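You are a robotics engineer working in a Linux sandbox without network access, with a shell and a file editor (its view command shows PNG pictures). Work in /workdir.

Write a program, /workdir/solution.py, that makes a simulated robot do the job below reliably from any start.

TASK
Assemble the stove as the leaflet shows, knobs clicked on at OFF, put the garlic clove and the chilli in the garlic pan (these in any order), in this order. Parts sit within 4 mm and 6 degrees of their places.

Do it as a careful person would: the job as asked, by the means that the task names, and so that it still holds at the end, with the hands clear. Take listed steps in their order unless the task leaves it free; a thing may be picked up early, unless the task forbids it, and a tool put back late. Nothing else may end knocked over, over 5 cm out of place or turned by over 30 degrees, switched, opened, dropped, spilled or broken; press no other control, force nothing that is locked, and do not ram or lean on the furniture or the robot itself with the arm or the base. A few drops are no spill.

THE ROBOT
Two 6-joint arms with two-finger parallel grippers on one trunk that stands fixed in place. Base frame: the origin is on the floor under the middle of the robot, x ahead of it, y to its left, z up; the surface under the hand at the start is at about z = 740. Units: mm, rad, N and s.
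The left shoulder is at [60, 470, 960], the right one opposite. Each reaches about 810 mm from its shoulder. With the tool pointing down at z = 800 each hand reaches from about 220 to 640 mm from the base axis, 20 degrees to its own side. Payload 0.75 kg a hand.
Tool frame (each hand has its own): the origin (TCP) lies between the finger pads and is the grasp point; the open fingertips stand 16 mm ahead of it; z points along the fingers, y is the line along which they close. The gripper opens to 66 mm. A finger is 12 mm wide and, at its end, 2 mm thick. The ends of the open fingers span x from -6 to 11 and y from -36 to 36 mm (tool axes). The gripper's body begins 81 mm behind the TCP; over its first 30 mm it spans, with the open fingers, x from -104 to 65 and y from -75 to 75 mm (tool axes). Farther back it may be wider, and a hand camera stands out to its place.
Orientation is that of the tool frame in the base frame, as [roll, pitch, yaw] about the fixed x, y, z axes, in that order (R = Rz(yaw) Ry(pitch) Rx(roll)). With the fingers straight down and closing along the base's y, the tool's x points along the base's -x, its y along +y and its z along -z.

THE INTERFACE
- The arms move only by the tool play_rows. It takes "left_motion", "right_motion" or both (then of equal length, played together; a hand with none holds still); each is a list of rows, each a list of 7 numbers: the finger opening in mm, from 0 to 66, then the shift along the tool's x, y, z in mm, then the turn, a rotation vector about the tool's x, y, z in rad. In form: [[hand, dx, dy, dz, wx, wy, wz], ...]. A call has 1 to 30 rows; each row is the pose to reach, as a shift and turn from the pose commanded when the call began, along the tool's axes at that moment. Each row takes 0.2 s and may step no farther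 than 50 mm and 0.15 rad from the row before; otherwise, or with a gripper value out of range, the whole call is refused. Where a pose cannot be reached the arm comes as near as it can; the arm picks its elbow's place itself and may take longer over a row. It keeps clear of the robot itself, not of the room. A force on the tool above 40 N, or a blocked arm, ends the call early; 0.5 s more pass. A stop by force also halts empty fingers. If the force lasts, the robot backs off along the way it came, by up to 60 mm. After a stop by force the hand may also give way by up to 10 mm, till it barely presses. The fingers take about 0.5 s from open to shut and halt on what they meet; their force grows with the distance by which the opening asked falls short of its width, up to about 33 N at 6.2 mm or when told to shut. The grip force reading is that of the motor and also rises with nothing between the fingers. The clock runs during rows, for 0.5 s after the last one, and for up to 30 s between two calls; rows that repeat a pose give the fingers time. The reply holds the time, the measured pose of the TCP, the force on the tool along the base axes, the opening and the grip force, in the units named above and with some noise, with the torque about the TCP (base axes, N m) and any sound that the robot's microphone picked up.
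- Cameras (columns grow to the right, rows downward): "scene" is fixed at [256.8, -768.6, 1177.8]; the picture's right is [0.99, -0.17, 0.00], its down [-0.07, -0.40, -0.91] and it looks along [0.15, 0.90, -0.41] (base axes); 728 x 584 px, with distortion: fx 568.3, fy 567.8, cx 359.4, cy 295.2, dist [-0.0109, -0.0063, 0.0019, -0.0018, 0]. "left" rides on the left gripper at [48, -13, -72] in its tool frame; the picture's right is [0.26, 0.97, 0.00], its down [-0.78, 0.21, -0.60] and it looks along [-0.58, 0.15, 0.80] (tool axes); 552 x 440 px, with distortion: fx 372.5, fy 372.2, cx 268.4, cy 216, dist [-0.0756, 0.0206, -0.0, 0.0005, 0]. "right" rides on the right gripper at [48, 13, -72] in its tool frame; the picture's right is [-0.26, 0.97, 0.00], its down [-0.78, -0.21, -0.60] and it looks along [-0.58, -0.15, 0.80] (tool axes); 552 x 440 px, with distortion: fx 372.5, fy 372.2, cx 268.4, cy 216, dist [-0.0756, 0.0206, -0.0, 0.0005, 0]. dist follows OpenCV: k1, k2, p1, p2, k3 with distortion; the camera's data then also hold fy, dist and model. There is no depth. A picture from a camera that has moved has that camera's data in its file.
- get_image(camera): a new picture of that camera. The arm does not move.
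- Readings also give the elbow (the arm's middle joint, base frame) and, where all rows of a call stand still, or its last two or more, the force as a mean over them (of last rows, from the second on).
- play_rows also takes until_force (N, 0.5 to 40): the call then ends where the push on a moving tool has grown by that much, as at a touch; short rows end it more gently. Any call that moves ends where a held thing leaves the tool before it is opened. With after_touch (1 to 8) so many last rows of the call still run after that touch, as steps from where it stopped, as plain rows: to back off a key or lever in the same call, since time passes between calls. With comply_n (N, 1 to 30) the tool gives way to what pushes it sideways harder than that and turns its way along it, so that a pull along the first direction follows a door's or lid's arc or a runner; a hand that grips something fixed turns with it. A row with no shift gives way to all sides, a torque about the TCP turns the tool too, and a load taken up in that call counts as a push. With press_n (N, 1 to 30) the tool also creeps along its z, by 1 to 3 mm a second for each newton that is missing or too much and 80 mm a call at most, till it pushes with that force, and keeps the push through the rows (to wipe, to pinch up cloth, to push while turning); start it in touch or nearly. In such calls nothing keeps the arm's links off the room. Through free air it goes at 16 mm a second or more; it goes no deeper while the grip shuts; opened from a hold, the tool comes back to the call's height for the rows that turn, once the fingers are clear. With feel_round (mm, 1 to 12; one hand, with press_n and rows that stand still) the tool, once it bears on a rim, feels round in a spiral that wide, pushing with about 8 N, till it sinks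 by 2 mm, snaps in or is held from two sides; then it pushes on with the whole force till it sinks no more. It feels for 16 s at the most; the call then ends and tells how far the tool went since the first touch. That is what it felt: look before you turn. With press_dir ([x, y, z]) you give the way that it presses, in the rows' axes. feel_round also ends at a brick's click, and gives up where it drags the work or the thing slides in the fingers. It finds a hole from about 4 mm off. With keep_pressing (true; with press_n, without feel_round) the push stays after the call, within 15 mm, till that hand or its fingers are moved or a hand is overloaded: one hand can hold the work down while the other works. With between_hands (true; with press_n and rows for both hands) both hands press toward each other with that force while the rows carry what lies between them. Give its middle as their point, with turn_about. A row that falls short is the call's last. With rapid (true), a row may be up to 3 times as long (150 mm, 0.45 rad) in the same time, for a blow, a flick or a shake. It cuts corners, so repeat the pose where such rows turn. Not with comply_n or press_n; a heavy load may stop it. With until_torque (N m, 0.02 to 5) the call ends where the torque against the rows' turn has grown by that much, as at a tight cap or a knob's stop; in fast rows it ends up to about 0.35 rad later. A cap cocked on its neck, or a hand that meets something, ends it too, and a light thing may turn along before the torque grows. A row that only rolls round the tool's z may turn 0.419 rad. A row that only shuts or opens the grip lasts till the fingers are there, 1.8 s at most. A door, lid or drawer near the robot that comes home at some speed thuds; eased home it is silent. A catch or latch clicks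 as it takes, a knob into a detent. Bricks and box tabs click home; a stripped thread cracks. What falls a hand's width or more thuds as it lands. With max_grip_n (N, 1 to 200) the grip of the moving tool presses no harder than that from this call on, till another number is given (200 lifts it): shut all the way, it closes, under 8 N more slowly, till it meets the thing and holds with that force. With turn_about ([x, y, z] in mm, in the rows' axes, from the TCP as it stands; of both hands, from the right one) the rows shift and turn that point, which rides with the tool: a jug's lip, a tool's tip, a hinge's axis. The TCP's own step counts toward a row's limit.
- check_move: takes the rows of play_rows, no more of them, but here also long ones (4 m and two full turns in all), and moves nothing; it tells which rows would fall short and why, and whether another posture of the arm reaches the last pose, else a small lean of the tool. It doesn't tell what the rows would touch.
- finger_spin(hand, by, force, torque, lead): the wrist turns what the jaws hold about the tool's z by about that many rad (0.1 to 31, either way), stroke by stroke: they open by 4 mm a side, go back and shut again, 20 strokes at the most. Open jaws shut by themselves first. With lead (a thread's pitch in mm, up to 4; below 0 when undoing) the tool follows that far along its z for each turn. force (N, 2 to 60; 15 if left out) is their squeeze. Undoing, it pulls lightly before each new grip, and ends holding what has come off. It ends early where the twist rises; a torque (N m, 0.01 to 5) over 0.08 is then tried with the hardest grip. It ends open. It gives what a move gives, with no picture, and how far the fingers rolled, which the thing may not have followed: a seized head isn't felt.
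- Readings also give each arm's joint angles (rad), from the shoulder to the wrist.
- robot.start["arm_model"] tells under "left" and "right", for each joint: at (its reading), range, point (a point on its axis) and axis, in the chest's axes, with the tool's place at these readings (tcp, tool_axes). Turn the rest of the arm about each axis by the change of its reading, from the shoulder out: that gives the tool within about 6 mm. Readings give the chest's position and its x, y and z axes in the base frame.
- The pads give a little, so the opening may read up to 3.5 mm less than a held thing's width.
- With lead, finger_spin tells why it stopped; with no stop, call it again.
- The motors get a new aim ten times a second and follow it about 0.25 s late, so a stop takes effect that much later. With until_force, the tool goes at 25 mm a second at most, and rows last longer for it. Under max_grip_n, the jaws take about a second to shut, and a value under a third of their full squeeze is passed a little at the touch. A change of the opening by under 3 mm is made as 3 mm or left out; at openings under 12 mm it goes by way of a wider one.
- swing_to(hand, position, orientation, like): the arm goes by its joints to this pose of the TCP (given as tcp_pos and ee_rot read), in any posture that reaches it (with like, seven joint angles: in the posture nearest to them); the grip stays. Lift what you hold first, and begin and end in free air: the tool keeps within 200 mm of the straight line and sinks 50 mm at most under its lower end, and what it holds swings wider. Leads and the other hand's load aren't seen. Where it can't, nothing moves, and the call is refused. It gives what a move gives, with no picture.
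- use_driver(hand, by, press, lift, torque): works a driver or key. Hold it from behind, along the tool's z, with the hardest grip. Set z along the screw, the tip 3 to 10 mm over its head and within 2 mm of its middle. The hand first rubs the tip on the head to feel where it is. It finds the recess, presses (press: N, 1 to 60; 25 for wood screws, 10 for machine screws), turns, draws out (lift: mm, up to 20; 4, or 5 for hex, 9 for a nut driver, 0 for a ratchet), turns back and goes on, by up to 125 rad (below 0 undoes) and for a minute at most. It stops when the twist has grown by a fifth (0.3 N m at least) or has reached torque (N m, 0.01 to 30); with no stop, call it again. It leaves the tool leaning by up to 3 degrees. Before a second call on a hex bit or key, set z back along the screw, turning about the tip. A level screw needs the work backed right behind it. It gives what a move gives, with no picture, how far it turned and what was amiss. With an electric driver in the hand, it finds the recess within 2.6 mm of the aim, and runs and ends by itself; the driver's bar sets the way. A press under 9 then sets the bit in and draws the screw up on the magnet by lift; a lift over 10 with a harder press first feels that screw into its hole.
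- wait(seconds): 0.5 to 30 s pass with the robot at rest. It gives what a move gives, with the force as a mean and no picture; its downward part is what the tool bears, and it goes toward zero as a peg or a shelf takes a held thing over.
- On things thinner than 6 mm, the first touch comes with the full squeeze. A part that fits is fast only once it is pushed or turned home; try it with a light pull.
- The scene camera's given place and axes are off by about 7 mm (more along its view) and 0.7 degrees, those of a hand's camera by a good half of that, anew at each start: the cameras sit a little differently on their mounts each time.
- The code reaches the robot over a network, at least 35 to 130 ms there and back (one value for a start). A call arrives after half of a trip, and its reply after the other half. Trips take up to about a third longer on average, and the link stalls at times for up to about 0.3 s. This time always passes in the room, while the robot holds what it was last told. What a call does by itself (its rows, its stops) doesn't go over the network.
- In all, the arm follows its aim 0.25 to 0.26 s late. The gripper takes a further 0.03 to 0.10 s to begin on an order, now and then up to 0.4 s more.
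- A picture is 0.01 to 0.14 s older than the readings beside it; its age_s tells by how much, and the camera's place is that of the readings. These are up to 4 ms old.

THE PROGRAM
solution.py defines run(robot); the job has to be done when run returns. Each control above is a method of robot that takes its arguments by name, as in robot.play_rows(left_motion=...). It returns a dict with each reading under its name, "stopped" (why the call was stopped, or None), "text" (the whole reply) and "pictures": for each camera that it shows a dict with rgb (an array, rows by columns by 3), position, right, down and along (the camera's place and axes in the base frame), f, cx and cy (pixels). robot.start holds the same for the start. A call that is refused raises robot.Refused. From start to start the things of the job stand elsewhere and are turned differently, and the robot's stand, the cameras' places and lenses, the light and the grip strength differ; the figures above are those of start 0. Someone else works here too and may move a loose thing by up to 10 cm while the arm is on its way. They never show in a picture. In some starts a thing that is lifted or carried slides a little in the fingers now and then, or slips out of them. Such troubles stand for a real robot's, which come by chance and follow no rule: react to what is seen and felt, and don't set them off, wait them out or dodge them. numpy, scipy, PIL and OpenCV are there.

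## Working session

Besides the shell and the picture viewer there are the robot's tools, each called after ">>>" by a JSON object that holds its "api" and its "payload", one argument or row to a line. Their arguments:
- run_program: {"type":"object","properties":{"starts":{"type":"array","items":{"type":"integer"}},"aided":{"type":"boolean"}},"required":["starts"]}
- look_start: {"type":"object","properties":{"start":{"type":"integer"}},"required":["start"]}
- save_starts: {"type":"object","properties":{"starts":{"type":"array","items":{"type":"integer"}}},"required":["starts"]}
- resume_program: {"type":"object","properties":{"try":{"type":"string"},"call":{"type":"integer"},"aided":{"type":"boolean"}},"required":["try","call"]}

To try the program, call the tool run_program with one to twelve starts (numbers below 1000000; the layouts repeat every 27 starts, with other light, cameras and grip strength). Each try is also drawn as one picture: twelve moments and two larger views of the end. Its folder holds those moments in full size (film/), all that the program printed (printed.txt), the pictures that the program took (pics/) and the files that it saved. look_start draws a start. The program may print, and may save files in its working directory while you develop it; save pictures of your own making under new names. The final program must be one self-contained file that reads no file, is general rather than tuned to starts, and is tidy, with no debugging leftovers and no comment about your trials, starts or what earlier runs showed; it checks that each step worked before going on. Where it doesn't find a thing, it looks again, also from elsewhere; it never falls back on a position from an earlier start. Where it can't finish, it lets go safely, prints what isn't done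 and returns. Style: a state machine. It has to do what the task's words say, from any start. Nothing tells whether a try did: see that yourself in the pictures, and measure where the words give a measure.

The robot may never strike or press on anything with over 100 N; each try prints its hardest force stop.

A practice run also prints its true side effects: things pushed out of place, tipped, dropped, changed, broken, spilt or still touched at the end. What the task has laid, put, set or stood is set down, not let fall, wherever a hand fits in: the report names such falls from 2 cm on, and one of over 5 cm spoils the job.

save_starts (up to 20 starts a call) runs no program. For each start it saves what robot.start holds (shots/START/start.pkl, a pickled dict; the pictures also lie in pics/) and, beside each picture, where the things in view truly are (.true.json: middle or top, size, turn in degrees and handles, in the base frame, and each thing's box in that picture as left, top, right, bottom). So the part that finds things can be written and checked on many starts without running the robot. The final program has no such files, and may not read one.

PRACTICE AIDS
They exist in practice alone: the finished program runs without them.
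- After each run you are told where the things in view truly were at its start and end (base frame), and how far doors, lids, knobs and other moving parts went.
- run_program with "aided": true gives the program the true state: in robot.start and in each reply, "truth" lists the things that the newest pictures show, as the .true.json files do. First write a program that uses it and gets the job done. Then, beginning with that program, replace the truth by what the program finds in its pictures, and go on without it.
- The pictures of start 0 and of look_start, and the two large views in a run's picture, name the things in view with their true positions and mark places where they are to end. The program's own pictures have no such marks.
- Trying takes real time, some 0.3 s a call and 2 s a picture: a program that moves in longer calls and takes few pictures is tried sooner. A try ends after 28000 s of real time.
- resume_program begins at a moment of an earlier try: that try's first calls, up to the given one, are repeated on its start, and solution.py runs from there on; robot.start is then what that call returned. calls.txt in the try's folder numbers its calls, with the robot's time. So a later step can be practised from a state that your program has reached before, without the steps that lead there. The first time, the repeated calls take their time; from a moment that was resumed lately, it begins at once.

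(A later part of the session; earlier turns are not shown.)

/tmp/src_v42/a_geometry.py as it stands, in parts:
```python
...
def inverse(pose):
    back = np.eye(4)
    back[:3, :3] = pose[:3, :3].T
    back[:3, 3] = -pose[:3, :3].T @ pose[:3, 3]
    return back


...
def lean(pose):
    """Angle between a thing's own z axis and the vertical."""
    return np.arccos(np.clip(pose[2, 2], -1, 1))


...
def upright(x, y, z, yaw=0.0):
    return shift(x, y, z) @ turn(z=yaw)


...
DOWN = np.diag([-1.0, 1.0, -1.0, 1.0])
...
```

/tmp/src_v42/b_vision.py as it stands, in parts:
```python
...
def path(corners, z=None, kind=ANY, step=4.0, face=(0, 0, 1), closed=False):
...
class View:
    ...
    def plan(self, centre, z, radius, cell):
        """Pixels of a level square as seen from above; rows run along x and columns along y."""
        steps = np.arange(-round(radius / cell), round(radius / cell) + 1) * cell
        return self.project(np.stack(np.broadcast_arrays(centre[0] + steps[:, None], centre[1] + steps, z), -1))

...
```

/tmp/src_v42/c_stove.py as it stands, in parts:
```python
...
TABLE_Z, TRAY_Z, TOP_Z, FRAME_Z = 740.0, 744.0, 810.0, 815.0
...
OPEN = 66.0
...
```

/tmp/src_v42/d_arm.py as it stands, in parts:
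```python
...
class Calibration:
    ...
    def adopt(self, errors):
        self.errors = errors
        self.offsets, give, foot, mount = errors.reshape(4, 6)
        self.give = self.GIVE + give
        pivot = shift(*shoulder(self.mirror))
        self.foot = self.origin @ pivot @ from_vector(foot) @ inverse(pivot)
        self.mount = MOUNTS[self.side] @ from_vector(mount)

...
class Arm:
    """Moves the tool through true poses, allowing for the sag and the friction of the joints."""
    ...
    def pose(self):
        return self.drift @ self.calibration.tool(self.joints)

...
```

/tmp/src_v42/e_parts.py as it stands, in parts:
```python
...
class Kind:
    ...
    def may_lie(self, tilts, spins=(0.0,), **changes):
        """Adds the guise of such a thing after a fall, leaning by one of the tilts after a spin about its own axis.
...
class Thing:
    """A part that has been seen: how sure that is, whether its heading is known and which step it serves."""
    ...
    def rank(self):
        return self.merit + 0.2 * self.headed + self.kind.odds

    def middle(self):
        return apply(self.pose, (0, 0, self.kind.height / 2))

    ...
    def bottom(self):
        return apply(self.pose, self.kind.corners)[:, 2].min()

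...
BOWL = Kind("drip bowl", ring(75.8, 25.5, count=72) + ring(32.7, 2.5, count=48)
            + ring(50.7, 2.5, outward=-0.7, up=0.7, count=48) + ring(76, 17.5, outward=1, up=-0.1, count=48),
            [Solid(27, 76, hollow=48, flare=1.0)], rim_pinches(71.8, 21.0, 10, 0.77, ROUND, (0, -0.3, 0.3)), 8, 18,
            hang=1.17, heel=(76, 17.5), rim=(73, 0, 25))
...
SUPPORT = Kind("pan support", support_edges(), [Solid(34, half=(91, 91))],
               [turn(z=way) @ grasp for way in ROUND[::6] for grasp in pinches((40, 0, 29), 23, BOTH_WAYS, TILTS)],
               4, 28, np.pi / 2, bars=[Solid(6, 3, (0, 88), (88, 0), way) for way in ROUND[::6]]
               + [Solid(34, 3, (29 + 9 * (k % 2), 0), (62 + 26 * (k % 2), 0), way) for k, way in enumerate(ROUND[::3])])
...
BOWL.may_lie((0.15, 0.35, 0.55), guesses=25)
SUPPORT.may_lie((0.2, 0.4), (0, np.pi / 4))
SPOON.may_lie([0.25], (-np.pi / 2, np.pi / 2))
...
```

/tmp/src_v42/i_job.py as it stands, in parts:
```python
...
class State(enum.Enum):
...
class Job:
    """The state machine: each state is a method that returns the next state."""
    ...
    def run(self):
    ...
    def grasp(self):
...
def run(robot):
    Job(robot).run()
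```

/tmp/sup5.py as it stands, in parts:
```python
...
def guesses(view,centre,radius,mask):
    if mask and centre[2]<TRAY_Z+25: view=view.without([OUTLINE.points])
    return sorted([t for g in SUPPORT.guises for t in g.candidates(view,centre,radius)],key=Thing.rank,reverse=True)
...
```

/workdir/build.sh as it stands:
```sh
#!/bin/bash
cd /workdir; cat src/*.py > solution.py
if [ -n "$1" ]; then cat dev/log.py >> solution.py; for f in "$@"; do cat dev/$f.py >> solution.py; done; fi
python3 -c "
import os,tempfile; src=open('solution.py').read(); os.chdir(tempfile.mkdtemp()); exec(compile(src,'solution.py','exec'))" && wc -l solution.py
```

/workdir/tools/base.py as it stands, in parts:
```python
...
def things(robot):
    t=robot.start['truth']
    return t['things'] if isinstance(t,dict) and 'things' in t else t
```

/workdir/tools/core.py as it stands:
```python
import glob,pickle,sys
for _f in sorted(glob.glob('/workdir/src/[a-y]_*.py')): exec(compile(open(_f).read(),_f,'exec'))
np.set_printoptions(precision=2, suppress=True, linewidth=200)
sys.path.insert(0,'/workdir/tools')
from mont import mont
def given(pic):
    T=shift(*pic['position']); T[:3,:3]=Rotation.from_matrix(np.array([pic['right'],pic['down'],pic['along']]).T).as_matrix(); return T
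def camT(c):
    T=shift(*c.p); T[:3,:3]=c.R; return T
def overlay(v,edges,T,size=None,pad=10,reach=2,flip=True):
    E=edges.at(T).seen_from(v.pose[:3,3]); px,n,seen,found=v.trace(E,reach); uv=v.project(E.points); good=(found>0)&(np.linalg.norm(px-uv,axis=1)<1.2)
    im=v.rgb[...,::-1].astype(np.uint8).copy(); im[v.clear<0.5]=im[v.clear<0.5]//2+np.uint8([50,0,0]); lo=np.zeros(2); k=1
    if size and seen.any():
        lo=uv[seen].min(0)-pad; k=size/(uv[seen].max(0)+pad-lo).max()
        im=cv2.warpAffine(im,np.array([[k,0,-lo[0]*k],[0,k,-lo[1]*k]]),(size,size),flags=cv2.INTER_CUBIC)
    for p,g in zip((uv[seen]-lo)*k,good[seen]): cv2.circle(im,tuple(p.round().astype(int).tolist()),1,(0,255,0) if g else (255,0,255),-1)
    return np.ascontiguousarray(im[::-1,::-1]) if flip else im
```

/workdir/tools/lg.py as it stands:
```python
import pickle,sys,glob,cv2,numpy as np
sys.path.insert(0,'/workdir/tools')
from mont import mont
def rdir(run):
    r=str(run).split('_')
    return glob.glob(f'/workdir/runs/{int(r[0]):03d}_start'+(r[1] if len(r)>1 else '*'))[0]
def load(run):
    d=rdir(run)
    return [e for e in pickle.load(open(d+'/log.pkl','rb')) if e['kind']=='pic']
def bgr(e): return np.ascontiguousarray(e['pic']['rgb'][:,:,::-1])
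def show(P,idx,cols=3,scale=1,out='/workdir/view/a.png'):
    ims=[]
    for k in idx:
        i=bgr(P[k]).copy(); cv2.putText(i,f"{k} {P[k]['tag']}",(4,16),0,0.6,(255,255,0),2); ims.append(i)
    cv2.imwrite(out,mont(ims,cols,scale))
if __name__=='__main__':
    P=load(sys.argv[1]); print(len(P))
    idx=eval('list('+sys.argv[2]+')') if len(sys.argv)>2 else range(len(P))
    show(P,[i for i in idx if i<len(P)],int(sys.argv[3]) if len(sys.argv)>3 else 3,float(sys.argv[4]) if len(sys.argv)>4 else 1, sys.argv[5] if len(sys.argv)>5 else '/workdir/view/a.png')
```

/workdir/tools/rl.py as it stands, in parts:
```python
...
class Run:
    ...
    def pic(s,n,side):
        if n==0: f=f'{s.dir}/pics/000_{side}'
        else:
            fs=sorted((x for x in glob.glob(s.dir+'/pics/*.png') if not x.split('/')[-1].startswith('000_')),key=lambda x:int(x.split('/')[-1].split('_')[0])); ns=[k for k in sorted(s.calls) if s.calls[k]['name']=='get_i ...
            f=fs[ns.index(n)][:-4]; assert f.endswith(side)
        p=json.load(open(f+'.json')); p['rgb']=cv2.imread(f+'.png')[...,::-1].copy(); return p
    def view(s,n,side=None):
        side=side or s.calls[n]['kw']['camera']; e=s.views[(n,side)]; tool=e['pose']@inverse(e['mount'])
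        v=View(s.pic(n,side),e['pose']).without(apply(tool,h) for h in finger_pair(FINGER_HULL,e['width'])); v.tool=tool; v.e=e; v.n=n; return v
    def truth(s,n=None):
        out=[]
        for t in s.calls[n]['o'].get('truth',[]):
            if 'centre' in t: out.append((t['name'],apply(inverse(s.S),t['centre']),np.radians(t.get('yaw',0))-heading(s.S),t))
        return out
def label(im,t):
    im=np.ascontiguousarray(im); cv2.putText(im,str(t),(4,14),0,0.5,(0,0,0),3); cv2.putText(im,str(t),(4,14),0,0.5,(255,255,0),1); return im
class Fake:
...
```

```bash
cd /workdir && ls -t dev | head -12; diff runs/054_start6/solution.py solution.py | head -70; grep -n -E "DROP|LOST|SKIP" runs/056_start15/out.txt
```

```text
alldrop.py
dropper.py
pandrop.py
leanpan.py
droopy.py
torque.py
wedge.py
deep.py
caps.py
offset.py
part.py
upto.py
2037,2173d2036
< 
< 
< # ================= development harness
< import pickle, time, traceback
< np.set_printoptions(precision=1, suppress=True, linewidth=200)
< LOG = []; OUT = open("out.txt", "w")
< def note(*a): print(*a, file=OUT, flush=True)
< class Proxy:
<     def __init__(s, robot): s.r = robot; s.start = robot.start; s.Refused = robot.Refused; s.n = 0; s.truth = robot.start.get("truth"); s.clock = 0
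<     def __getattr__(s, name):
<         def call(**kw):
<             s.n += 1
<             o = getattr(s.r, name)(**kw); s.truth = o.get("truth") or s.truth; s.clock = o.get("clock", s.clock)
<             LOG.append(dict(t="call", n=s.n, name=name, kw=kw, o={k: v for k, v in o.items() if k != "pictures"}))
<             for p in o.get("pictures", {}).values(): p["n"] = s.n
<             if o.get("stopped") or "press_n" in kw or "sound" in o.get("text", "") or "out of reach" in o.get("text", ""):
<                 note("  #%d" % s.n, name, "STOP" if o.get("stopped") else "", [l[:230] for l in o["text"].split("\n") if "out of" in l or not l.startswith(("left", "right", "chest", "clock", "truth", "stops so"))])
<             return o
<         return call
< _view = Arm.view
< def _logged_view(self, picture, joints):
<     v = _view(self, picture, joints); v.n = picture.get("n", 0)
<     LOG.append(dict(t="view", n=v.n, side=self.side, pose=v.pose, mount=self.calibration.mount, width=self.width, joints=joints, foot=self.calibration.foot))
<     return v
< Arm.view = _logged_view
< def dev(main, robot):
<     global ROBOT
<     ROBOT = Proxy(robot); t0 = time.process_time()
<     try: main(ROBOT)
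<     except Exception: note(traceback.format_exc()); print("CRASH", traceback.format_exc()[-300:])
<     finally: note("cpu", round(time.process_time() - t0)); pickle.dump(LOG, open("log.pkl", "wb"))
< def P(T, ref=None):
<     p = T[:3, 3] - (ref[:3, 3] if ref is not None else 0); t = np.degrees(T[:2, 2])
<     return "(%.1f %.1f %.1f|%.1f %.1f %.0f)" % (*p, *t, np.degrees(wrap(heading(T) - (heading(ref) if ref is not None else 0))))
< STOVE_T = []
< def true_of(thing):
<     out = []
<     for t in ROBOT.truth or []:
<         if t["name"] == "table stove body" and not STOVE_T: STOVE_T.append(upright(*t["centre"][:2], 0, np.radians(t["yaw"] + 90)))
<     for t in ROBOT.truth or []:
<         if STOVE_T and t["name"] == ("pan" if thing.kind.name == PAN.name else thing.kind.name):
<             p = apply(inverse(STOVE_T[0]), t.get("centre", t.get("top"))); out.append((np.linalg.norm(p - thing.middle()), "T(%.0f %.0f %.0f|%s %.0f)" % (*p, t.get("tilt", ""), t["yaw"] - np.degrees(heading(STOVE_T[0])))))
<     return min(out)[1] if out else ""
< def wrapm(name, after):
<     f = getattr(Job, name)
<     def g(self, *a, **k):
<         n = ROBOT.n + 1
<         try: r = f(self, *a, **k)
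<         except (Stopped, ROBOT.Refused) as e: note("#%d" % ROBOT.n, name, "EXC", repr(e)[:200]); raise
<         except Exception: note(traceback.format_exc()); raise
<         after(self, n, r, *a); return r
<     setattr(Job, name, g)
< def snap(self, tag, thing=None):
<     LOG.append(dict(t="mark", n=ROBOT.n, tag=tag, kind=thing.kind.name if thing else None, guise=thing and [g is thing.kind for g in thing.kind.guises].index(True), pose=thing.pose.copy() if thing else None, held=self.held))
< SNAPS = {}
< def _plan(self, n, r):
<     m = self.move
<     if r is State.APPROACH: note("#%d t=%.0f PLAN %s try %d %s cost %.1f tilt %.0f from %s to %s" % (ROBOT.n, ROBOT.clock, self.step.name, self.step.tries, m.arm.side, m.cost, np.degrees(lean(self.step.thing.pose @ m.grasp @ DOWN)), P(self.step.thing.pose), P(m.goal)), "TWIST %.1f" % m.twist if m.twist else "")
<     else: note("#%d PLAN ->" % ROBOT.n, r, self.step and self.step.name)
< wrapm("plan", _plan)
< wrapm("survey", lambda s, n, r: note("SURVEY", [k.name for k in s.missing()], "; ".join("%s %.2f%s %s" % (t.kind.name, t.merit, "" if t.headed else "?", P(t.pose)) for t in s.scene.things)))
< wrapm("calibrate", lambda s, n, r: [note("CAL", a.side, a.calibration.errors[:6] * 1e3, a.calibration.errors[18:21], P(inverse(a.calibration.foot))) for a in s.arms])
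< wrapm("calibrate", lambda s, n, r: LOG.append(dict(t="cal", **{a.side: (a.calibration.origin, a.calibration.errors) for a in s.arms})))
< def _look(s, n, v, *a):
<     [e for e in LOG if e["t"] == "view"][-1].update(pose=v.pose); s._d = "d%s" % (s.arm.pose[:3, 3] - s.arm.calibration.tool(s.arm.joints)[:3, 3]); true_of(Thing(BOWL, np.eye(4)))
< wrapm("look", _look)
< _near = Kind.near
< def near(self, view, frame, pose, spread, *a):
<     r = _near(self, view, frame, pose, spread, *a); LOG.append(dict(t="near", n=view.n, kind=self.name, guise=[g is self for g in self.guises].index(True), frame=frame, pose=pose, spread=spread, out=r.pose, merit=r.merit)); SNAPS["m"] = r.merit; return r
9:#88 DROP drip bowl in the large well by -51 (10.3 -379.7 872.8|-8.3 -26.9 -2)
41:#168 DROP drip bowl in the small well by -24 (102.7 -240.0 875.5|6.1 25.8 -10)
68:LOST
94:#473 DROP small burner head on its jet by -35 (170.8 -444.6 859.1|14.5 -26.1 23)
163:#632 DROP small burner cap on its head by -25 (-71.6 -182.4 879.1|-17.8 15.2 -118)
187:#684 DROP pan support over the large burner by -29 (34.2 196.4 876.6|-27.0 0.5 89)
209:#730 DROP pan support over the small burner by -51 (137.0 256.9 959.2|-40.3 17.9 66)
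231:#779 DROP knob on the large burner's spindle by -53 (-122.0 -475.2 848.2|14.0 -42.1 13)
269:#870 DROP knob on the small burner's spindle by -29 (-39.7 -522.2 820.7|-18.2 -19.1 -39)
300:#943 DROP spoon in its rest by 46 (124.2 -587.5 831.5|2.9 40.1 -7)
311:LOST
```

```bash
cd /workdir && cat src/h_plan.py
```

```text
# ---------------------------------------------------------------- the leaflet's steps, and who carries what

class Place:
    """Where a part is set down. It engages from the height entry on; it is let go at the height gap, or in touch.

    The overlap is how far a finger then lies under it. Below the floor, opening fingers would catch on another part.
    """

    def __init__(self, pose, entry=0.0, gap=None, overlap=0.0, floor=0.0, clicks=False, tolerance=2.8, angle=0.075):
        self.pose, self.entry, self.gap, self.overlap, self.floor = pose, entry, gap, overlap, floor
        self.clicks, self.tolerance, self.angle, self.exact = clicks, tolerance, angle, tolerance < 10

    def equals(self, kind):
        """All poses of such a part that count as this one."""
        period = kind.period or ROUND[1]
        return [self.pose @ turn(z=yaw) for yaw in np.arange(0, 2 * np.pi - 0.01, period)]

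    def seated(self, pose):
        """The pose of a thing that has come to rest here from about this one."""
        return upright(*pose[:2, 3], self.pose[2, 3], heading(pose))

    def misfit(self, thing):
        """How far the thing's foot, or the middle of its length, is off, as a share of what is allowed."""
        twist = wrap(heading(thing.pose) - heading(self.pose), thing.kind.period) if thing.kind.period else 0.0
        offsets = apply(thing.pose - self.pose, [(0, 0, 0), (thing.kind.focus[0], 0, 0)])
        return max(np.hypot(*offsets.T[:2]).max() / self.tolerance, np.hypot(twist, lean(thing.pose)) / self.angle,
                   abs(offsets[0, 2]) / (3.2 if self.exact else self.tolerance))


class Step:
    """One part to be brought to one of its places, if need be by way of a depot that both arms reach."""

    def __init__(self, name, kind, places, depots=()):
        self.name, self.kind, self.places, self.depots = name, kind, places, depots
        self.thing, self.tries, self.nudges, self.picks = None, 0, 0, []
        self.done = self.confirmed = self.clicked = self.reviewed = False

    def covers(self, other):
        here, there = self.places[0].pose[:3, 3], other.places[0].pose[:3, 3]
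        return np.hypot(*(here - there)[:2]) < 5 and self.kind.radius > other.kind.radius

    def misfit(self, thing):
        """The thing's misfit at the nearest place; what is allowed grows a little with each nudge that it needed."""
        return min(place.misfit(thing) for place in self.places) / min(1 + 0.05 * self.nudges, 1.35)


def loose(x, y, z, yaws=(0.0,), gap=None):
    return [Place(upright(x, y, z, yaw), gap=gap, tolerance=14.0, angle=np.inf) for yaw in yaws]


def leaflet():
    """The steps in their order."""
    def burner(side, z, yaw=0.0):
        return upright(BURNER_X, side * SIDE_Y, z, yaw)

    sides = {LARGE: "large", SMALL: "small"}
    panel = loose(*PANEL)
    steps = [Step(f"drip bowl in the {name} well", BOWL, [Place(burner(side, BOWL_Z), 26, 13.5, 12, tolerance=3.3)],
                  loose(-32, -197, FRAME_Z)) for side, name in sides.items()]
    steps += [Step(f"{kind.name} on its jet", kind,
                   [Place(burner(side, HEAD_Z), TOP_Z - HEAD_Z, floor=BOWL_Z + 7, tolerance=6.0)], panel)
              for side, kind in ((LARGE, LARGE_HEAD), (SMALL, SMALL_HEAD))]
    steps += [Step(f"{kind.name} on its head", kind, [Place(burner(side, CAP_Z), 7, tolerance=4.0, angle=0.11)], panel)
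              for side, kind in ((LARGE, LARGE_CAP), (SMALL, SMALL_CAP))]
    steps += [Step(f"pan support over the {name} burner", SUPPORT, [Place(burner(side, TOP_Z), 6, tolerance=3.3)])
              for side, name in sides.items()]
    steps += [Step(f"knob on the {name} burner's spindle", KNOB,
                   [Place(upright(SPINDLE_X, side * SIDE_Y, TOP_Z + 1), 10, clicks=True, tolerance=4.0)],
                   loose(-102, -200, TOP_Z, ROUND)) for side, name in sides.items()]
    steps.append(Step("spoon in its rest", SPOON, [Place(upright(0, 0, TOP_Z + 1), 7)],
                      loose(-30, -178, GRATE_Z, [1.3])))
    steps.append(Step("pan on the small burner", PAN,
                      [Place(burner(SMALL, GRATE_Z, np.radians(-125)), 30, 0.5, tolerance=2.3)],
                      loose(BURNER_X, -SIDE_Y, GRATE_Z, ROUND)))
    steps += [Step(f"{kind.name} in the pan", kind,
                   [Place(burner(SMALL, GRATE_Z + 3, yaw) @ shift(0, aside), gap=4.0, tolerance=22.0, angle=np.inf)
                    for yaw in ROUND for aside in (-20, 20)], loose(-120, -185, TOP_Z, ROUND, gap=1.0))
              for kind in (GARLIC, CHILLI)]
    return steps


BACK, PUSH_GAPE = 45.0, 34.0
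AWKWARD = 2.2
TWISTS = (0.0, 0.45, -0.45, 0.9, -0.9, 1.25, -1.25)


class Move:
    """An arm, its grasp in the thing's frame, and the place and pose that it brings the thing to.

    Fingers that come at the thing askew turn it by the twist as they close.
    """

    def __init__(self, cost, arm, grasp, place, goal, twist=0.0):
        self.cost, self.arm, self.grasp, self.place, self.goal = cost, arm, grasp, place, goal
        self.twist, self.pick = twist, turn(z=twist) @ grasp
        self.pivot = apply(grasp, (0, 0, 5))
        self.across = unit(self.pivot * [-1, -1, 0])

    def droop(self, held):
        """By how much a thing that is held so has sunk on the side away from the pinch."""
        return np.arcsin((self.grasp @ held)[:3, 2] @ self.across)

    def drooping(self, held, droop):
        """The held pose after the thing has rocked on the pads to this droop."""
        return held @ rocked(self.pivot, self.across, droop - self.droop(held))


def effort(arm, scene, thing, pose, tool, twist=0.0):
    """How awkward this tool pose is, with the thing at that pose; infinite if the arm can't take it."""
    tools = [tool, tool @ shift(z=-BACK)]
    postures = np.array([arm.joints_for(each) for each in (tool, tools[-1], moved(tool, (0, 0, 60)))])
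    if not all(within_limits(joints) for joints in postures) or np.ptp(postures[:, 5]) > 2:
        return np.inf
    there = Thing(thing.kind, pose)
    body = min(scene.room(tools, HAND_BODY, thing), there.distance(apply(tool, HAND_BODY)).min())
    way_in = [tool @ shift(z=-back) for back in (0, 7, 14, 25, BACK)]
    graze = -scene.room(way_in, fingers(thing.kind.opening(twist)), thing, True)
    if body < 7 or graze > 5:
        return np.inf
    margin = np.minimum(postures - JOINT_LOW, JOINT_HIGH - postures).min()
    return (lean(tool @ DOWN) + 0.06 / (margin + 0.06) + 0.08 * np.abs(postures[0, [3, 5]]).sum() + 8 / body
            + (graze > 0) * (2 + graze))


def drawback(arm, kind, grasp):
    """What speaks against a grasp wherever it is used: a long lever, much droop or a poor view of the thing."""
    if kind.hang:
        return 3 * max(0, 0.5 - slope_of(grasp)) + 0.04 * max(0, 84 - (grasp @ arm.calibration.mount)[2, 3])
    return 0.01 * np.linalg.norm(grasp[:2, 3]) * (kind is SPOON)


def repetition(arm, tool, tried):
    """What speaks against a tool pose that is like those (arm, pose) pairs that have been tried before."""
    return 0.4 * sum(other is arm and np.abs(tool - pose)[:3, :3].max() < 0.25 for other, pose in tried)


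def best_move(arm, scene, thing, start, places, tried=(), twist=0.0):
    """The least awkward way for this arm to bring the thing from start to one of the places, or None."""
    start = start @ turn(z=twist)
    picks = sorted((effort(arm, scene, thing, start, start @ grasp, twist) + drawback(arm, thing.kind, grasp)
                    + repetition(arm, start @ grasp, tried), k) for k, grasp in enumerate(thing.kind.grasps))
    goals = [(place, goal) for place in places for goal in place.equals(thing.kind)
             if scene.room([goal], thing.kind.corners + [0, 0, 4], thing) > 0 or len(places) == 1]
    best = None
    for rank, (cost, k) in enumerate(picks):
        if cost == np.inf or best and (cost > best.cost - 0.2 or rank * len(goals) > 250):
            break
        grasp = thing.kind.grasps[k]
        posture, slant = arm.joints_for(start @ grasp), max(0, lean(grasp @ DOWN) - 0.2) * (not thing.kind.hang)
        for place, goal in goals:
            last = moved(goal, (0, 0, place.gap or 0))
            total = (cost + effort(arm, scene, thing, last, last @ grasp)
                     + 0.12 * np.abs(arm.joints_for(goal @ grasp) - posture)[3:].sum() + 3 * slant * place.exact)
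            if total < (best.cost if best else np.inf):
                best = Move(total, arm, grasp, place, goal, twist)
    return best


def righting(arm, scene, thing, spots, tried):
    """The move by which this arm best turns a toppled thing toward upright and sets it on a spot, or None."""
    kind, options, best = thing.kind, [], None
    for tilt in np.arange(-np.pi, np.pi, 0.1):
        picks = []
        for way in ROUND:
            tool = thing.pose @ upright(0, 0, kind.waist, way) @ pinch((0, 0, 0), 8, tilt)
            short = max(0, thing.bottom() + 0.5 - apply(tool, fingers(kind.gape))[:, 2].min()) / max(-tool[2, 2], 1e-3)
            if short < 8 and tool[2, 2] < -0.55:
                tool = tool @ shift(z=-short)
                picks.append((effort(arm, scene, thing, thing.pose, tool) + repetition(arm, tool, tried)
                              + 2 * slope_of(tool) + 0.05 * short, inverse(thing.pose) @ tool))
        if not picks:
            continue
        cost, grasp = min(picks, key=lambda pick: pick[0])
        for slant in np.arange(-1.4, 1.45, 0.1):
            pose = turn(y=slant) @ DOWN @ inverse(grasp)
            pose[:3, 3] -= np.r_[apply(pose, (0, 0, kind.waist))[:2], apply(pose, kind.corners)[:, 2].min()]
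            options.append((cost + 2.5 * lean(pose) + 3 * (lean(pose) > kind.tipping), abs(slant), grasp, pose))
    for cost, slant, grasp, pose in sorted(options, key=lambda option: option[0] + option[1]):
        if cost + slant + 0.3 >= (best.cost if best else np.inf):
            break
        for spot, yaw in itertools.product(spots, ROUND[::2]):
            goal = upright(*spot, yaw) @ pose
            may_roll_off = spot[2] == TOP_Z and lean(pose) > kind.tipping
            total = cost + effort(arm, scene, thing, goal, goal @ grasp) + may_roll_off
            if total < (best.cost if best else np.inf):
                best = Move(total, arm, grasp, Place(goal, tolerance=np.inf), goal)
    return best


def pan_push(arm, scene, pan, goal):
    """The first and last tool pose and the direction of a push toward the goal, on rim or handle; or None."""
    twist = wrap(heading(pan.pose) - heading(goal))
    offset = apply(inverse(goal), pan.pose[:3, 3])[:2]
    bearing = np.arctan2(offset[1], offset[0])
    touches = [(apply(turn(z=way), PAN.rim), way) for way in bearing + np.array([0, -0.4, 0.4]) if abs(wrap(way)) > 0.3]
    if abs(twist) * PAN.focus[0] > np.hypot(*offset):
        touches = [(HANDLE_SIDE * [1, np.sign(twist), 1], np.sign(twist) * np.pi / 2)] if abs(twist) < 0.4 else []
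    for spot, way in touches:
        outward, pushes = turn(z=way)[:3, 0], []
        for grasp in pinches(spot - outward * PUSH_GAPE / 2, spot[2] - 4, (way - np.pi / 2, way + np.pi / 2), TILTS):
            start = moved(goal @ grasp, apply(pan.pose, spot + 4 * outward) - apply(goal, spot))
            pushes.append((effort(arm, scene, pan, pan.pose, start), start, goal @ grasp))
        cost, start, end = min(pushes, key=lambda push: push[0])
        if cost < np.inf:
            return start, end, -goal[:3, :3] @ outward
    return None


def bowl_press(arm, scene, bowl, goal):
    """The same for a press with shut fingers on that side of a drip bowl's rim which rides up on the well's edge."""
    half = (bowl.pose - goal)[:3, 3] * [0.5, 0.5, 0]
    bearing, back = np.arctan2(half[1], half[0]), half + (7 + 2.8 * np.linalg.norm(half)) * UP
    spot = apply(upright(*goal[:3, 3], bearing), BOWL.rim) + half
    cost, end = min(((effort(arm, scene, bowl, bowl.pose, moved(tool, back)), tool)
                     for tool in pinches(spot, spot[2], bearing + ROUND[::4], TILTS)), key=lambda press: press[0])
    return (moved(end, back), end, -UP) if cost < np.inf else None


def cheapest(moves):
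    return min(filter(None, moves), key=lambda move: move.cost, default=None)


def plan(arms, scene, step, thing):
    """The next move for the step, or None: straight to its place, to a depot or clearing from which the left arm
    goes on, or, for a light thing that is hemmed in, to any clearing."""
    def move_to(places):
        return cheapest(best_move(arm, scene, thing, thing.pose, places, step.picks, twist) for arm in arms)

    def by_way_of(depot):
        move = move_to([depot])
        onward = move and best_move(arms[0], scene, thing, depot.pose, step.places)
        if onward:
            move.cost = max(move.cost, onward.cost) + 0.8
        return onward and move

    kind, spots = thing.kind, scene.clearings(thing)
    if kind.waist:
        return cheapest(righting(arm, scene, thing, spots[:4], step.picks) for arm in arms)
    yaws = ROUND[::2] if kind.period else [0.0]
    clearings = [place for spot in spots for place in loose(*spot, yaws, 1.0 if kind.light else None)
                 if place.misfit(thing) > 1 and kind.radius < 35]
    for twist in TWISTS if kind.light else TWISTS[:1]:
        best = move_to(step.places)
        for depots, bound in ((step.depots, AWKWARD), (clearings, 1.5 * AWKWARD)):
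            if not best or best.cost > bound:
                best = cheapest([best] + [by_way_of(depot) for depot in depots if not best or depot.misfit(thing) > 1])
        best = best or kind.light and move_to(clearings)
        if best:
            return best
    return None
```

```bash
cd /workdir && cat dev/leanpan.py; sed -n 36,70p runs/056_start15/out.txt | cut -c1-200; cat > /tmp/bowl5.py <<'E'
import sys,time
sys.path.insert(0,'/workdir/tools')
from rl import *
r=Run('56_15')
ks=[k for k in sorted(r.views) if k[0]>168][:12]
print(ks)
print([(t[0],t[1].round(),t[3].get('tilt')) for t in r.truth(ks[1][0]) if 'bowl' in t[0]])
ims=[label(r.pic(n,s)['rgb'][...,::-1],n) for n,s in ks[:6]]
cv2.imwrite('/tmp/b.png',np.vstack([np.hstack(ims[:3]),np.hstack(ims[3:6])]))
E
python3 /tmp/bowl5.py
```

```text
RESUME = {'left': ([[0.2570775750491123, -0.7760527774835949, -0.575893398961011, 47.50657389829246], [0.9663907183810501, 0.20624934680596055, 0.15346069975427906, -12.511815558598386], [-0.0003159649133114166, -0.5959893400910058, 0.8029922830663201, -73.38739611046094], [0.0, 0.0, 0.0, 1.0]], [[0.9950041652780258, 0.09983341664682815, 0.0, -405.7518131818818], [-0.09983341664682815, 0.9950041652780258, 0.0, -196.97347985421803], [0.0, 0.0, 1.0, 0.0], [0.0, 0.0, 0.0, 1.0]], [-0.0006769996778696137, 0.00019786660891067933, -0.0007070893574760526, -0.0537687148244932, -0.016494216687694463, -0.012526319684506513, 1.3157039867433509e-22, -9.496306124065062e-05, -5.330273630386067e-05, 0.0010392495128184725, -4.50539091890807e-05, 4.04028833941217e-22, -22.28038159232092, -46.13098960927286, -1.6219920918947779, 0.002782978867508825, -0.0008753428051332686, 0.06767756790564021, 0.5574004295858778, 1.5936095098253125, -2.211189233852675, 0.0005010649258783058, 0.004201695989540632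, -0.00026397423064038227]), 'right': ([[-0.2534684324670221, -0.7770022437717334, -0.5762128659761099, 49.29035872283305], [0.9673412576198683, -0.20226653719649343, -0.15277152626373558, 13.441098194278226], [0.0021552376022999265, -0.5961172377177424, 0.8028945097873359, -72.17767948823371], [0.0, 0.0, 0.0, 1.0]], [[0.9994771650979107, 0.03231530200487461, -0.0010572152938602406, -400.04623940158706], [-0.03231807319135674, 0.9994739375917848, -0.0027184959023684335, -244.19163757380662], [0.0009688101165526968, 0.0027512417390754863, 0.9999957460288775, -2.9691205039757724], [0.0, 0.0, 0.0, 1.0]], [0.00014617876774653603, -0.001149678283881319, -0.00011399534482828262, 0.0035428588164501495, 0.013478531833069166, 0.025043955372843908, -2.8939443794500023e-24, -9.883983489303609e-05, -1.3264038186238963e-05, 8.22622571785667e-05, -0.0011140859760782195, 2.3517268647236443e-22, 22.512999008050947, 2.8114317889280316, 0.46020763987064195, -0.0002636994126083903, -0.0019039970205284153, 0.014591194055554169, 3.409723390731289, 2.5420959400966847, -6.4739345946070594, 9.672422369892666e-05, 0.0025483928581578924, 0.0016977416986019517])}
STOVE_T.append(upright(385.0, 251.0, 0, np.radians(1.0)))
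Arm.given_mount = property(lambda self: np.array(RESUME[self.side][0]))
def _calibrate(self):
    for arm in self.arms:
        arm.calibration.origin = np.array(RESUME[arm.side][1]); arm.calibration.adopt(np.array(RESUME[arm.side][2]))
    self.scene.to_base = inverse(self.arms[0].calibration.foot)
    for step in self.steps[:11]:
        step.thing = Thing(step.kind, step.places[0].pose.copy()); step.thing.step = step; step.done = step.reviewed = True; step.clicked = step.places[0].clicks
        self.scene.things.append(step.thing)
    self.scene.things.append(Thing(PAN, upright(277, -4.8, 740, np.radians(-94))))
    self.steps[11].reviewed = True; self.plan()
    self.arm.opening = OPEN; self.step.thing.pose = upright(33.7, -133.2, 904.8, np.radians(-126)); return State.SEEK
Job.calibrate = _calibrate
def main(robot):
    job = Job(robot); job.run(); judge()
#157 PLAN -> State.REVIEW drip bowl in the small well
#158 REVIEW PLAN None
#157 t=351 PLAN drip bowl in the small well try 1 right cost 3.5 tilt 47 from (180.0 -381.5 744.5|-0.5 -0.2 -0) to (35.0 -130.0 792.2|0.0 0.0 15) 
   #160 track d[0. 0. 0.] 0.92 (178.7 -382.1 746.3|-0.2 -0.3 0) was (1.3 0.6 -1.7|-0.5 -0.2 -0) T(180 -382 757|0 -89)
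   #164 grasp CARRY w 10.3 32.9 (-0.3 -0.1 0.3|-0.0 -0.2 0)
#168 DROP drip bowl in the small well by -24 (102.7 -240.0 875.5|6.1 25.8 -10)
#169 RECOVER SEEK (102.7 -240.0 875.5|6.1 25.8 -10)
  #180 EXAMINE g1 0.69 mid(250 -157 795) lean 32 -> None T(98 -259 805|57 -119)
  #186 EXAMINE g1 0.69 mid(221 -339 794) lean 34 -> None T(98 -259 805|57 -119)
  #214 EXAMINE g1 0.67 mid(428 43 862) lean 32 -> None T(34 128 805|0 -49)
  #220 EXAMINE g1 0.65 mid(308 -98 793) lean 34 -> None T(98 -259 805|57 -119)
  #226 EXAMINE g1 0.57 mid(311 -43 793) lean 35 -> None T(98 -259 805|57 -119)
  #235 EXAMINE g1 0.61 mid(359 -363 796) lean 30 -> None T(98 -259 805|57 -119)
  #241 EXAMINE g1 0.59 mid(349 -449 794) lean 32 -> None T(98 -259 805|57 -119)
  #247 EXAMINE g1 0.57 mid(290 -451 795) lean 32 -> None T(98 -259 805|57 -119)
  #269 EXAMINE g1 0.56 mid(234 -108 799) lean 30 -> None T(98 -259 805|57 -119)
  #278 EXAMINE g1 0.57 mid(197 -670 795) lean 31 -> None T(98 -259 805|57 -119)
  #289 EXAMINE g1 0.60 mid(325 -5 794) lean 33 -> None T(34 128 805|0 -49)
  #295 EXAMINE g1 0.58 mid(319 55 795) lean 32 -> None T(34 128 805|0 -49)
  #301 EXAMINE g1 0.56 mid(412 116 861) lean 31 -> None T(34 128 805|0 -49)
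  #310 EXAMINE g1 0.91 mid(223 -604 793) lean 31 -> None T(98 -259 805|57 -119)
  #316 EXAMINE g1 0.79 mid(220 -639 795) lean 29 -> None T(98 -259 805|57 -119)
  #322 EXAMINE g1 0.78 mid(192 -604 794) lean 31 -> None T(98 -259 805|57 -119)
  #347 EXAMINE g1 0.65 mid(339 149 795) lean 31 -> None T(34 128 805|0 -49)
  #353 EXAMINE g1 0.58 mid(353 174 794) lean 31 -> None T(34 128 805|0 -49)
  #362 EXAMINE g1 0.59 mid(366 -772 793) lean 32 -> None T(98 -259 805|57 -119)
  #368 EXAMINE g1 0.56 mid(427 -825 841) lean 29 -> None T(98 -259 805|57 -119)
  #387 EXAMINE g1 0.85 mid(447 374 794) lean 31 -> None T(34 128 805|0 -49)
  #393 EXAMINE g1 0.84 mid(448 408 794) lean 31 -> None T(34 128 805|0 -49)
  #399 EXAMINE g1 0.80 mid(448 344 794) lean 31 -> None T(34 128 805|0 -49)
  #415 EXAMINE g1 0.88 mid(407 549 783) lean 20 -> None T(34 128 805|0 -49)
#171 SEEK FINISH (102.7 -240.0 875.5|6.1 25.8 -10)
LOST
#422 PLAN -> State.REVIEW large burner head on its jet
#423 REVIEW PLAN None
[(173, 'left'), (175, 'left'), (177, 'left'), (179, 'left'), (181, 'left'), (183, 'left'), (185, 'left'), (188, 'right'), (190, 'right'), (192, 'right'), (195, 'left'), (197, 'left')]
[('drip bowl', array([  97., -259.,  805.]), 57), ('drip bowl', array([ 34., 128., 805.]), 0)]
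```

View /tmp/b.png

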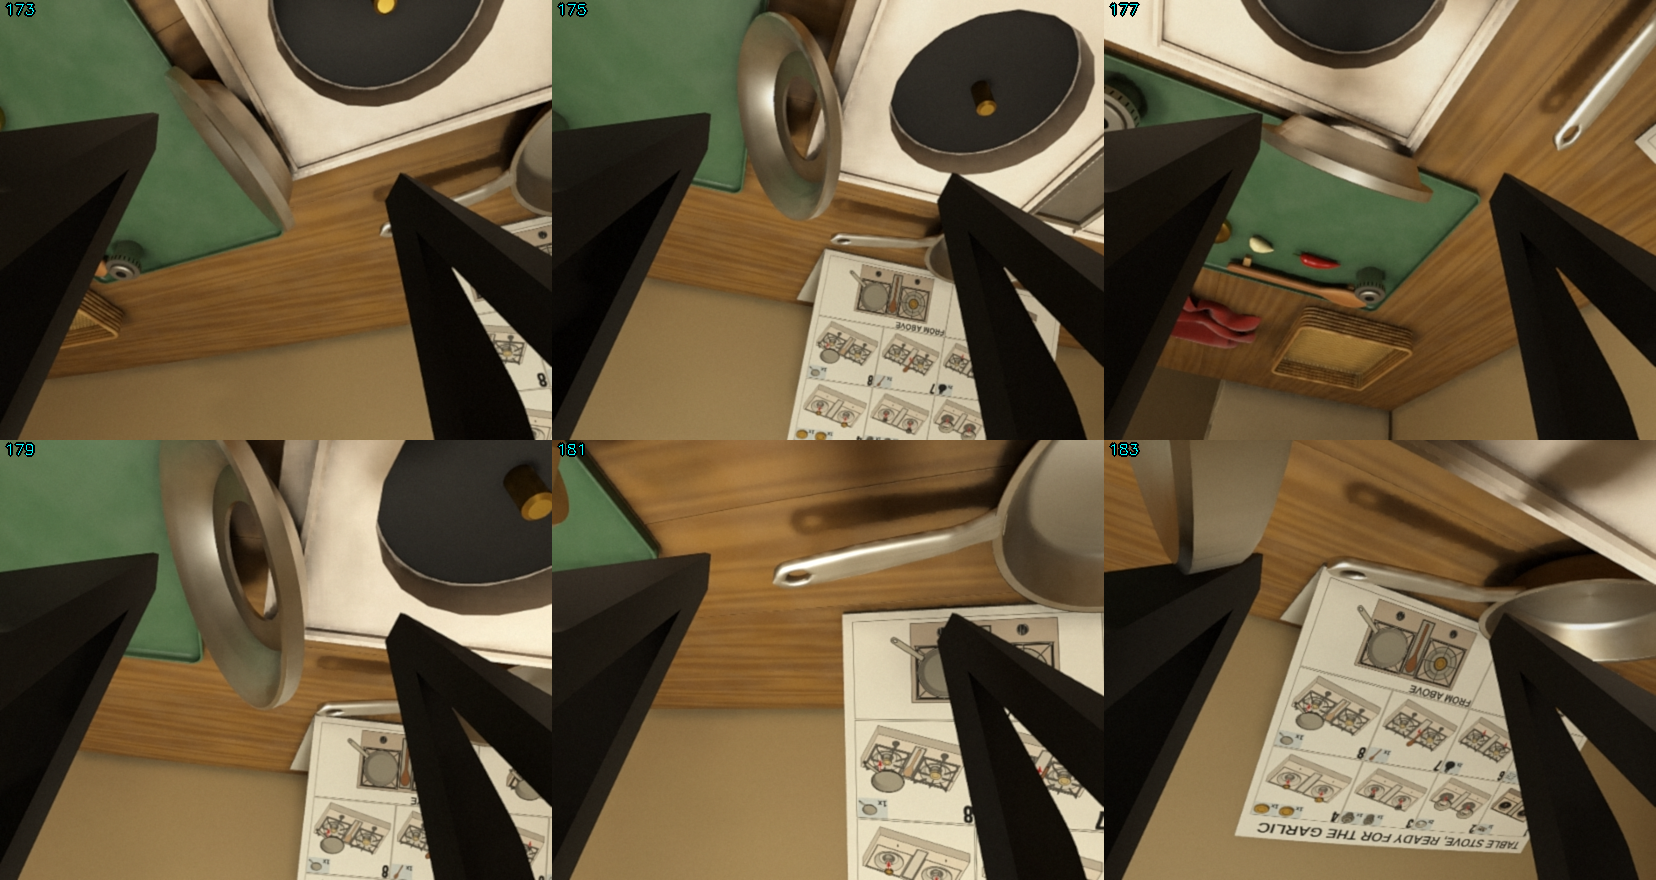

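```bash
cd /workdir && sed -i 's/^SUPPORT.may_lie((0.2, 0.4), (0, np.pi \/ 4))$/SUPPORT.may_lie((0.2, 0.4), (0, np.pi \/ 4))\nSUPPORT.may_lie((0.55, 0.7), (0, np.pi \/ 4))/' src/e_parts.py && grep -n "may_lie" src/e_parts.py && cat > /tmp/bowl6.py <<'E'
import sys,time
sys.path.insert(0,'/workdir/tools')
from rl import *
def mk(nm,done):
    r=Run(nm); cal=[e for e in r.log if e['t']=='cal'][0]
    job=Job(Fake(r.start))
    for a in job.arms: a.calibration.origin=cal[a.side][0]; a.calibration.adopt(cal[a.side][1])
    job.scene.to_base=inverse(job.arms[0].calibration.foot)
    for step in job.steps[:done]:
        step.thing = Thing(step.kind, step.places[0].pose.copy()); step.thing.step = step; step.done = True; job.scene.things.append(step.thing)
    job.step=job.steps[done]
    return r,job
BOWL.may_lie((0.75,0.9,1.05),guesses=25)
for nm,done,ns,c in (('56_15',1,(173,175,177,179),(102,-240)),('56_1',7,(524,528),(111,168)),('56_23',6,(458,460),(13,242))):
    r,job=mk(nm,done); best=None
    for n in ns:
        v=r.view(n); t=time.time()
        G=[g for z in (TRAY_Z,TOP_Z) for g in job.guesses(v,(*c,z),130)]; G.sort(key=Thing.rank,reverse=True)
        print(nm,n,'%.0fs'%(time.time()-t),[(round(float(g.merit),2),g.middle().round().tolist(),round(np.degrees(lean(g.pose))),round(g.bottom())) for g in G[:4]],flush=True)
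        if G and (best is None or G[0].rank()>best.rank()): best=G[0]
    if best:
        job.scene.things.append(best); t=time.time(); m=plan(job.arms,job.scene,job.step,best)
        print('plan',round(time.time()-t),m and (round(m.cost,1),m.arm.side,m.grasp[:3,3],(best.pose@m.grasp)[:3,3],np.degrees(lean(best.pose@m.grasp@DOWN)),m.goal[:3,3]))
E
timeout 550 python3 /tmp/bowl6.py
```

```text
84:    def may_lie(self, tilts, spins=(0.0,), **changes):
101:        self.may_lie(tilts, spins, **dict(
256:        kind.may_lie([0.0], edges=rolled, pattern=rolled, body=rolled, guesses=20, sway=0.01, odds=0.0)
319:BOWL.may_lie((0.15, 0.35, 0.55), guesses=25)
320:SUPPORT.may_lie((0.2, 0.4), (0, np.pi / 4))
321:SUPPORT.may_lie((0.55, 0.7), (0, np.pi / 4))
322:SPOON.may_lie([0.25], (-np.pi / 2, np.pi / 2))
323:PAN.may_lie([0.0])
326:PAN.may_lie((0.14, 0.27), pattern=PAN_RIM[::2], **PAN_ASLANT)
327:PAN.may_lie(np.arange(0.4, 0.95, 0.1), (-0.6, np.pi + 0.6), pattern=PAN_RIM[::2] + PAN.mark[::5], **PAN_ASLANT)
56_15 173 3s [(0.78, [99.0, -124.0, 876.0], 50, 810), (0.72, [99.0, -146.0, 876.0], 50, 810), (0.58, [85.0, -258.0, 814.0], 63, 741), (0.56, [219.0, -112.0, 817.0], 60, 745)]
56_15 175 3s [(0.71, [156.0, -190.0, 814.0], 63, 741), (0.64, [115.0, -137.0, 870.0], 45, 807), (0.58, [93.0, -177.0, 877.0], 50, 811), (0.58, [220.0, -341.0, 796.0], 32, 745)]
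56_15 177 3s [(0.79, [-2.0, -203.0, 883.0], 56, 814), (0.76, [-25.0, -264.0, 810.0], 52, 743), (0.71, [84.0, -277.0, 812.0], 49, 747), (0.64, [73.0, -192.0, 882.0], 59, 811)]
56_15 179 3s [(0.65, [92.0, -260.0, 810.0], 58, 740)]
plan 1 (np.float64(2.5), 'left', array([-17.57,  72.51,  23.87]), array([ -19.32, -171.44,  948.92]), np.float64(16.63714794969966), array([  35. , -130. ,  792.2]))
56_1 524 5s [(0.7, [129.0, 201.0, 810.0], 35, 737)]
56_1 528 6s [(0.75, [129.0, 201.0, 810.0], 35, 738)]
plan 0 (np.float64(1.7), 'left', array([39.52,  0.  , 37.86]), array([112.46, 237.54, 830.51]), np.float64(34.563047840900765), array([  35., -130.,  810.]))
56_23 458 6s [(0.73, [17.0, 276.0, 806.0], 33, 743)]
56_23 460 7s [(0.76, [17.0, 276.0, 806.0], 33, 742)]
plan 0 (np.float64(1.3), 'left', array([ -0. , -41.8,  37. ]), array([ 16.63, 322.3 , 800.08]), np.float64(32.782493982044045), array([ 35., 130., 810.]))
```

```bash
cd /workdir && grep -n "given_mount" src/*.py dev/log.py | head; tail -30 dev/log.py | cut -c1-260; cat > /tmp/mkres.py <<'E'
import sys
sys.path.insert(0,'/workdir/tools')
from rl import *
nm,done,last,extra=sys.argv[1],int(sys.argv[2]),sys.argv[3],sys.argv[4]
r=Run(nm); cal=[e for e in r.log if e['t']=='cal'][0]
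R={s:(np.array(Arm(Fake(r.start),s).given_mount).tolist(),cal[s][0].tolist(),cal[s][1].tolist()) for s in('left','right')}
b=r.t0['table stove body'][0]
open('/workdir/dev/leansup.py','w').write(f'''RESUME = {R!r}
STOVE_T.append(upright({b[0]}, {b[1]}, 0, np.radians({b[3]+90})))
Arm.given_mount = property(lambda self: np.array(RESUME[self.side][0]))
def _calibrate(self):
    for arm in self.arms:
        arm.calibration.origin = np.array(RESUME[arm.side][1]); arm.calibration.adopt(np.array(RESUME[arm.side][2]))
    self.scene.to_base = inverse(self.arms[0].calibration.foot)
    self.arm = self.arms[0]; self.steps = self.steps[:{done}+1]
    for step in self.steps[:{done}]:
        step.thing = Thing(step.kind, step.places[0].pose.copy()); step.thing.step = step; step.done = step.reviewed = True
        self.scene.things.append(step.thing)
    self.scene.things += [{extra}]
    self.step = self.steps[-1]; self.step.thing = Thing(SUPPORT, upright({last})); self.step.thing.step = self.step; self.step.tries = 1; self.step.reviewed = True
    self.scene.things.append(self.step.thing)
    self.arm.opening = OPEN; return State.SEEK
Job.calibrate = _calibrate
def main(robot):
    job = Job(robot); job.run()
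''')
E
grep SURVEY runs/056_start1/out.txt | head -1 | cut -c1-1500; grep SURVEY runs/056_start23/out.txt | head -1 | cut -c1-1500
```

```text
src/d_arm.py:184:        tool = given_pose(picture) @ inverse(self.given_mount)
src/d_arm.py:189:    def given_mount(self):

# ================= development harness
import pickle, time, traceback
np.set_printoptions(precision=1, suppress=True, linewidth=200)
LOG = []; OUT = open("out.txt", "w")
def note(*a): print(*a, file=OUT, flush=True)
class Proxy:
    def __init__(s, robot): s.r = robot; s.start = robot.start; s.Refused = robot.Refused; s.n = 0; s.truth = robot.start.get("truth"); s.clock = 0
    def __getattr__(s, name):
        def call(**kw):
            s.n += 1
            o = getattr(s.r, name)(**kw); s.truth = o.get("truth") or s.truth; s.clock = o.get("clock", s.clock)
            LOG.append(dict(t="call", n=s.n, name=name, kw=kw, o={k: v for k, v in o.items() if k != "pictures"}))
            for p in o.get("pictures", {}).values(): p["n"] = s.n
            if o.get("stopped") or "press_n" in kw or "sound" in o.get("text", "") or "out of reach" in o.get("text", ""):
                note("  #%d" % s.n, name, "STOP" if o.get("stopped") else "", [l[:230] for l in o["text"].split("\n") if "out of" in l or not l.startswith(("left", "right", "chest", "clock", "truth", "stops so"))])
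            return o
        return call
_view = Arm.view
def _logged_view(self, picture, joints):
    v = _view(self, picture, joints); v.n = picture.get("n", 0)
    LOG.append(dict(t="view", n=v.n, side=self.side, pose=v.pose, mount=self.calibration.mount, width=self.width, joints=joints, foot=self.calibration.foot))
    return v
Arm.view = _logged_view
def dev(main, robot):
    global ROBOT
    ROBOT = Proxy(robot); t0 = time.process_time()
    try: main(ROBOT)
    except Exception: note(traceback.format_exc()); print("CRASH", traceback.format_exc()[-300:])
    finally: note("cpu", round(time.process_time() - t0)); pickle.dump(LOG, open("log.pkl", "wb"))
SURVEY [] large burner head 1.00 (-57.4 -316.2 743.9|-0.1 -0.1 -0); drip bowl 0.97 (70.0 -352.9 743.5|0.0 -0.1 0); large burner cap 0.97 (54.3 -471.1 744.4|0.1 -0.1 0); stove knob 1.00 (-48.3 -470.9 744.6|-0.3 -0.2 29); stove knob 1.00 (-44.1 -535.9 743.9|0.1 0.0 -36); garlic clove 1.00 (123.8 -469.4 744.1|-0.0 0.0 -19); small burner cap 0.93 (-52.0 -395.9 743.8|0.0 -0.0 0); garlic clove 0.66 (120.4 -522.5 744.1|-0.0 -0.0 -48); drip bowl 0.94 (241.5 -342.6 742.9|0.1 -0.1 0); garlic clove 0.74 (314.2 -451.2 744.2|-0.0 0.0 152); small burner head 0.94 (288.8 -459.8 743.1|-0.0 0.0 0); stirring spoon 0.99 (202.6 -528.3 752.2|-0.2 0.0 4); stirring spoon 0.61 (80.0 -536.3 752.1|-0.0 -0.0 -176); chilli 0.99 (208.4 -464.3 744.4|0.0 -0.0 8); pan support 0.81 (-33.9 400.0 742.7|0.0 0.2 4); pan support 0.88 (173.3 414.4 742.2|-0.1 0.0 4); garlic pan 0.89 (288.5 93.8 740.0|0.0 0.3 -86)
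SURVEY [] large burner head 0.90 (-125.7 -315.8 744.3|-0.1 -0.1 -0); small burner cap 0.95 (-134.8 -395.4 744.5|-0.1 -0.0 -0); garlic clove 1.00 (26.8 -498.4 744.1|-0.1 0.1 -29); drip bowl 0.98 (-6.5 -372.9 743.8|0.0 -0.0 0); large burner cap 0.91 (-42.0 -486.8 743.9|0.1 0.0 -0); stove knob 1.00 (-150.1 -533.6 743.8|0.1 0.1 -46); stove knob 0.98 (-143.1 -468.6 744.4|-0.0 -0.2 18); drip bowl 0.98 (164.7 -391.8 743.1|0.0 -0.1 0); stirring spoon 0.93 (94.5 -568.5 751.9|-0.1 0.0 -6); garlic clove 0.66 (13.6 -549.9 744.0|0.0 -0.0 -58); small burner head 0.93 (190.9 -516.3 743.1|0.1 -0.0 0); garlic clove 0.63 (335.2 -240.4 744.4|-0.0 -0.0 36); chilli 0.99 (110.8 -506.1 744.4|0.0 -0.0 -2); pan support 0.84 (-5.2 386.7 742.2|0.1 0.2 86); pan support 0.95 (202.2 370.6 742.1|-0.0 0.2 86); garlic pan 0.78 (255.7 -180.3 739.6|0.1 -0.1 85)
```

```bash
cd /workdir && python3 /tmp/mkres.py 56_23 6 "13.4, 242.1, 899.1, 1.5" "Thing(SUPPORT, upright(202.2, 370.6, 742.1, np.radians(86)))" && ./build.sh trace leansup && sed -n 453,458p runs/056_start23/calls.txt | cut -c1-160
```

```text
2175 solution.py
453 936.3 s play_rows
454 937.7 s play_rows
455 939.1 s play_rows
456 941.1 s play_rows
457 943.4 s play_rows
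458 943.5 s get_image
```

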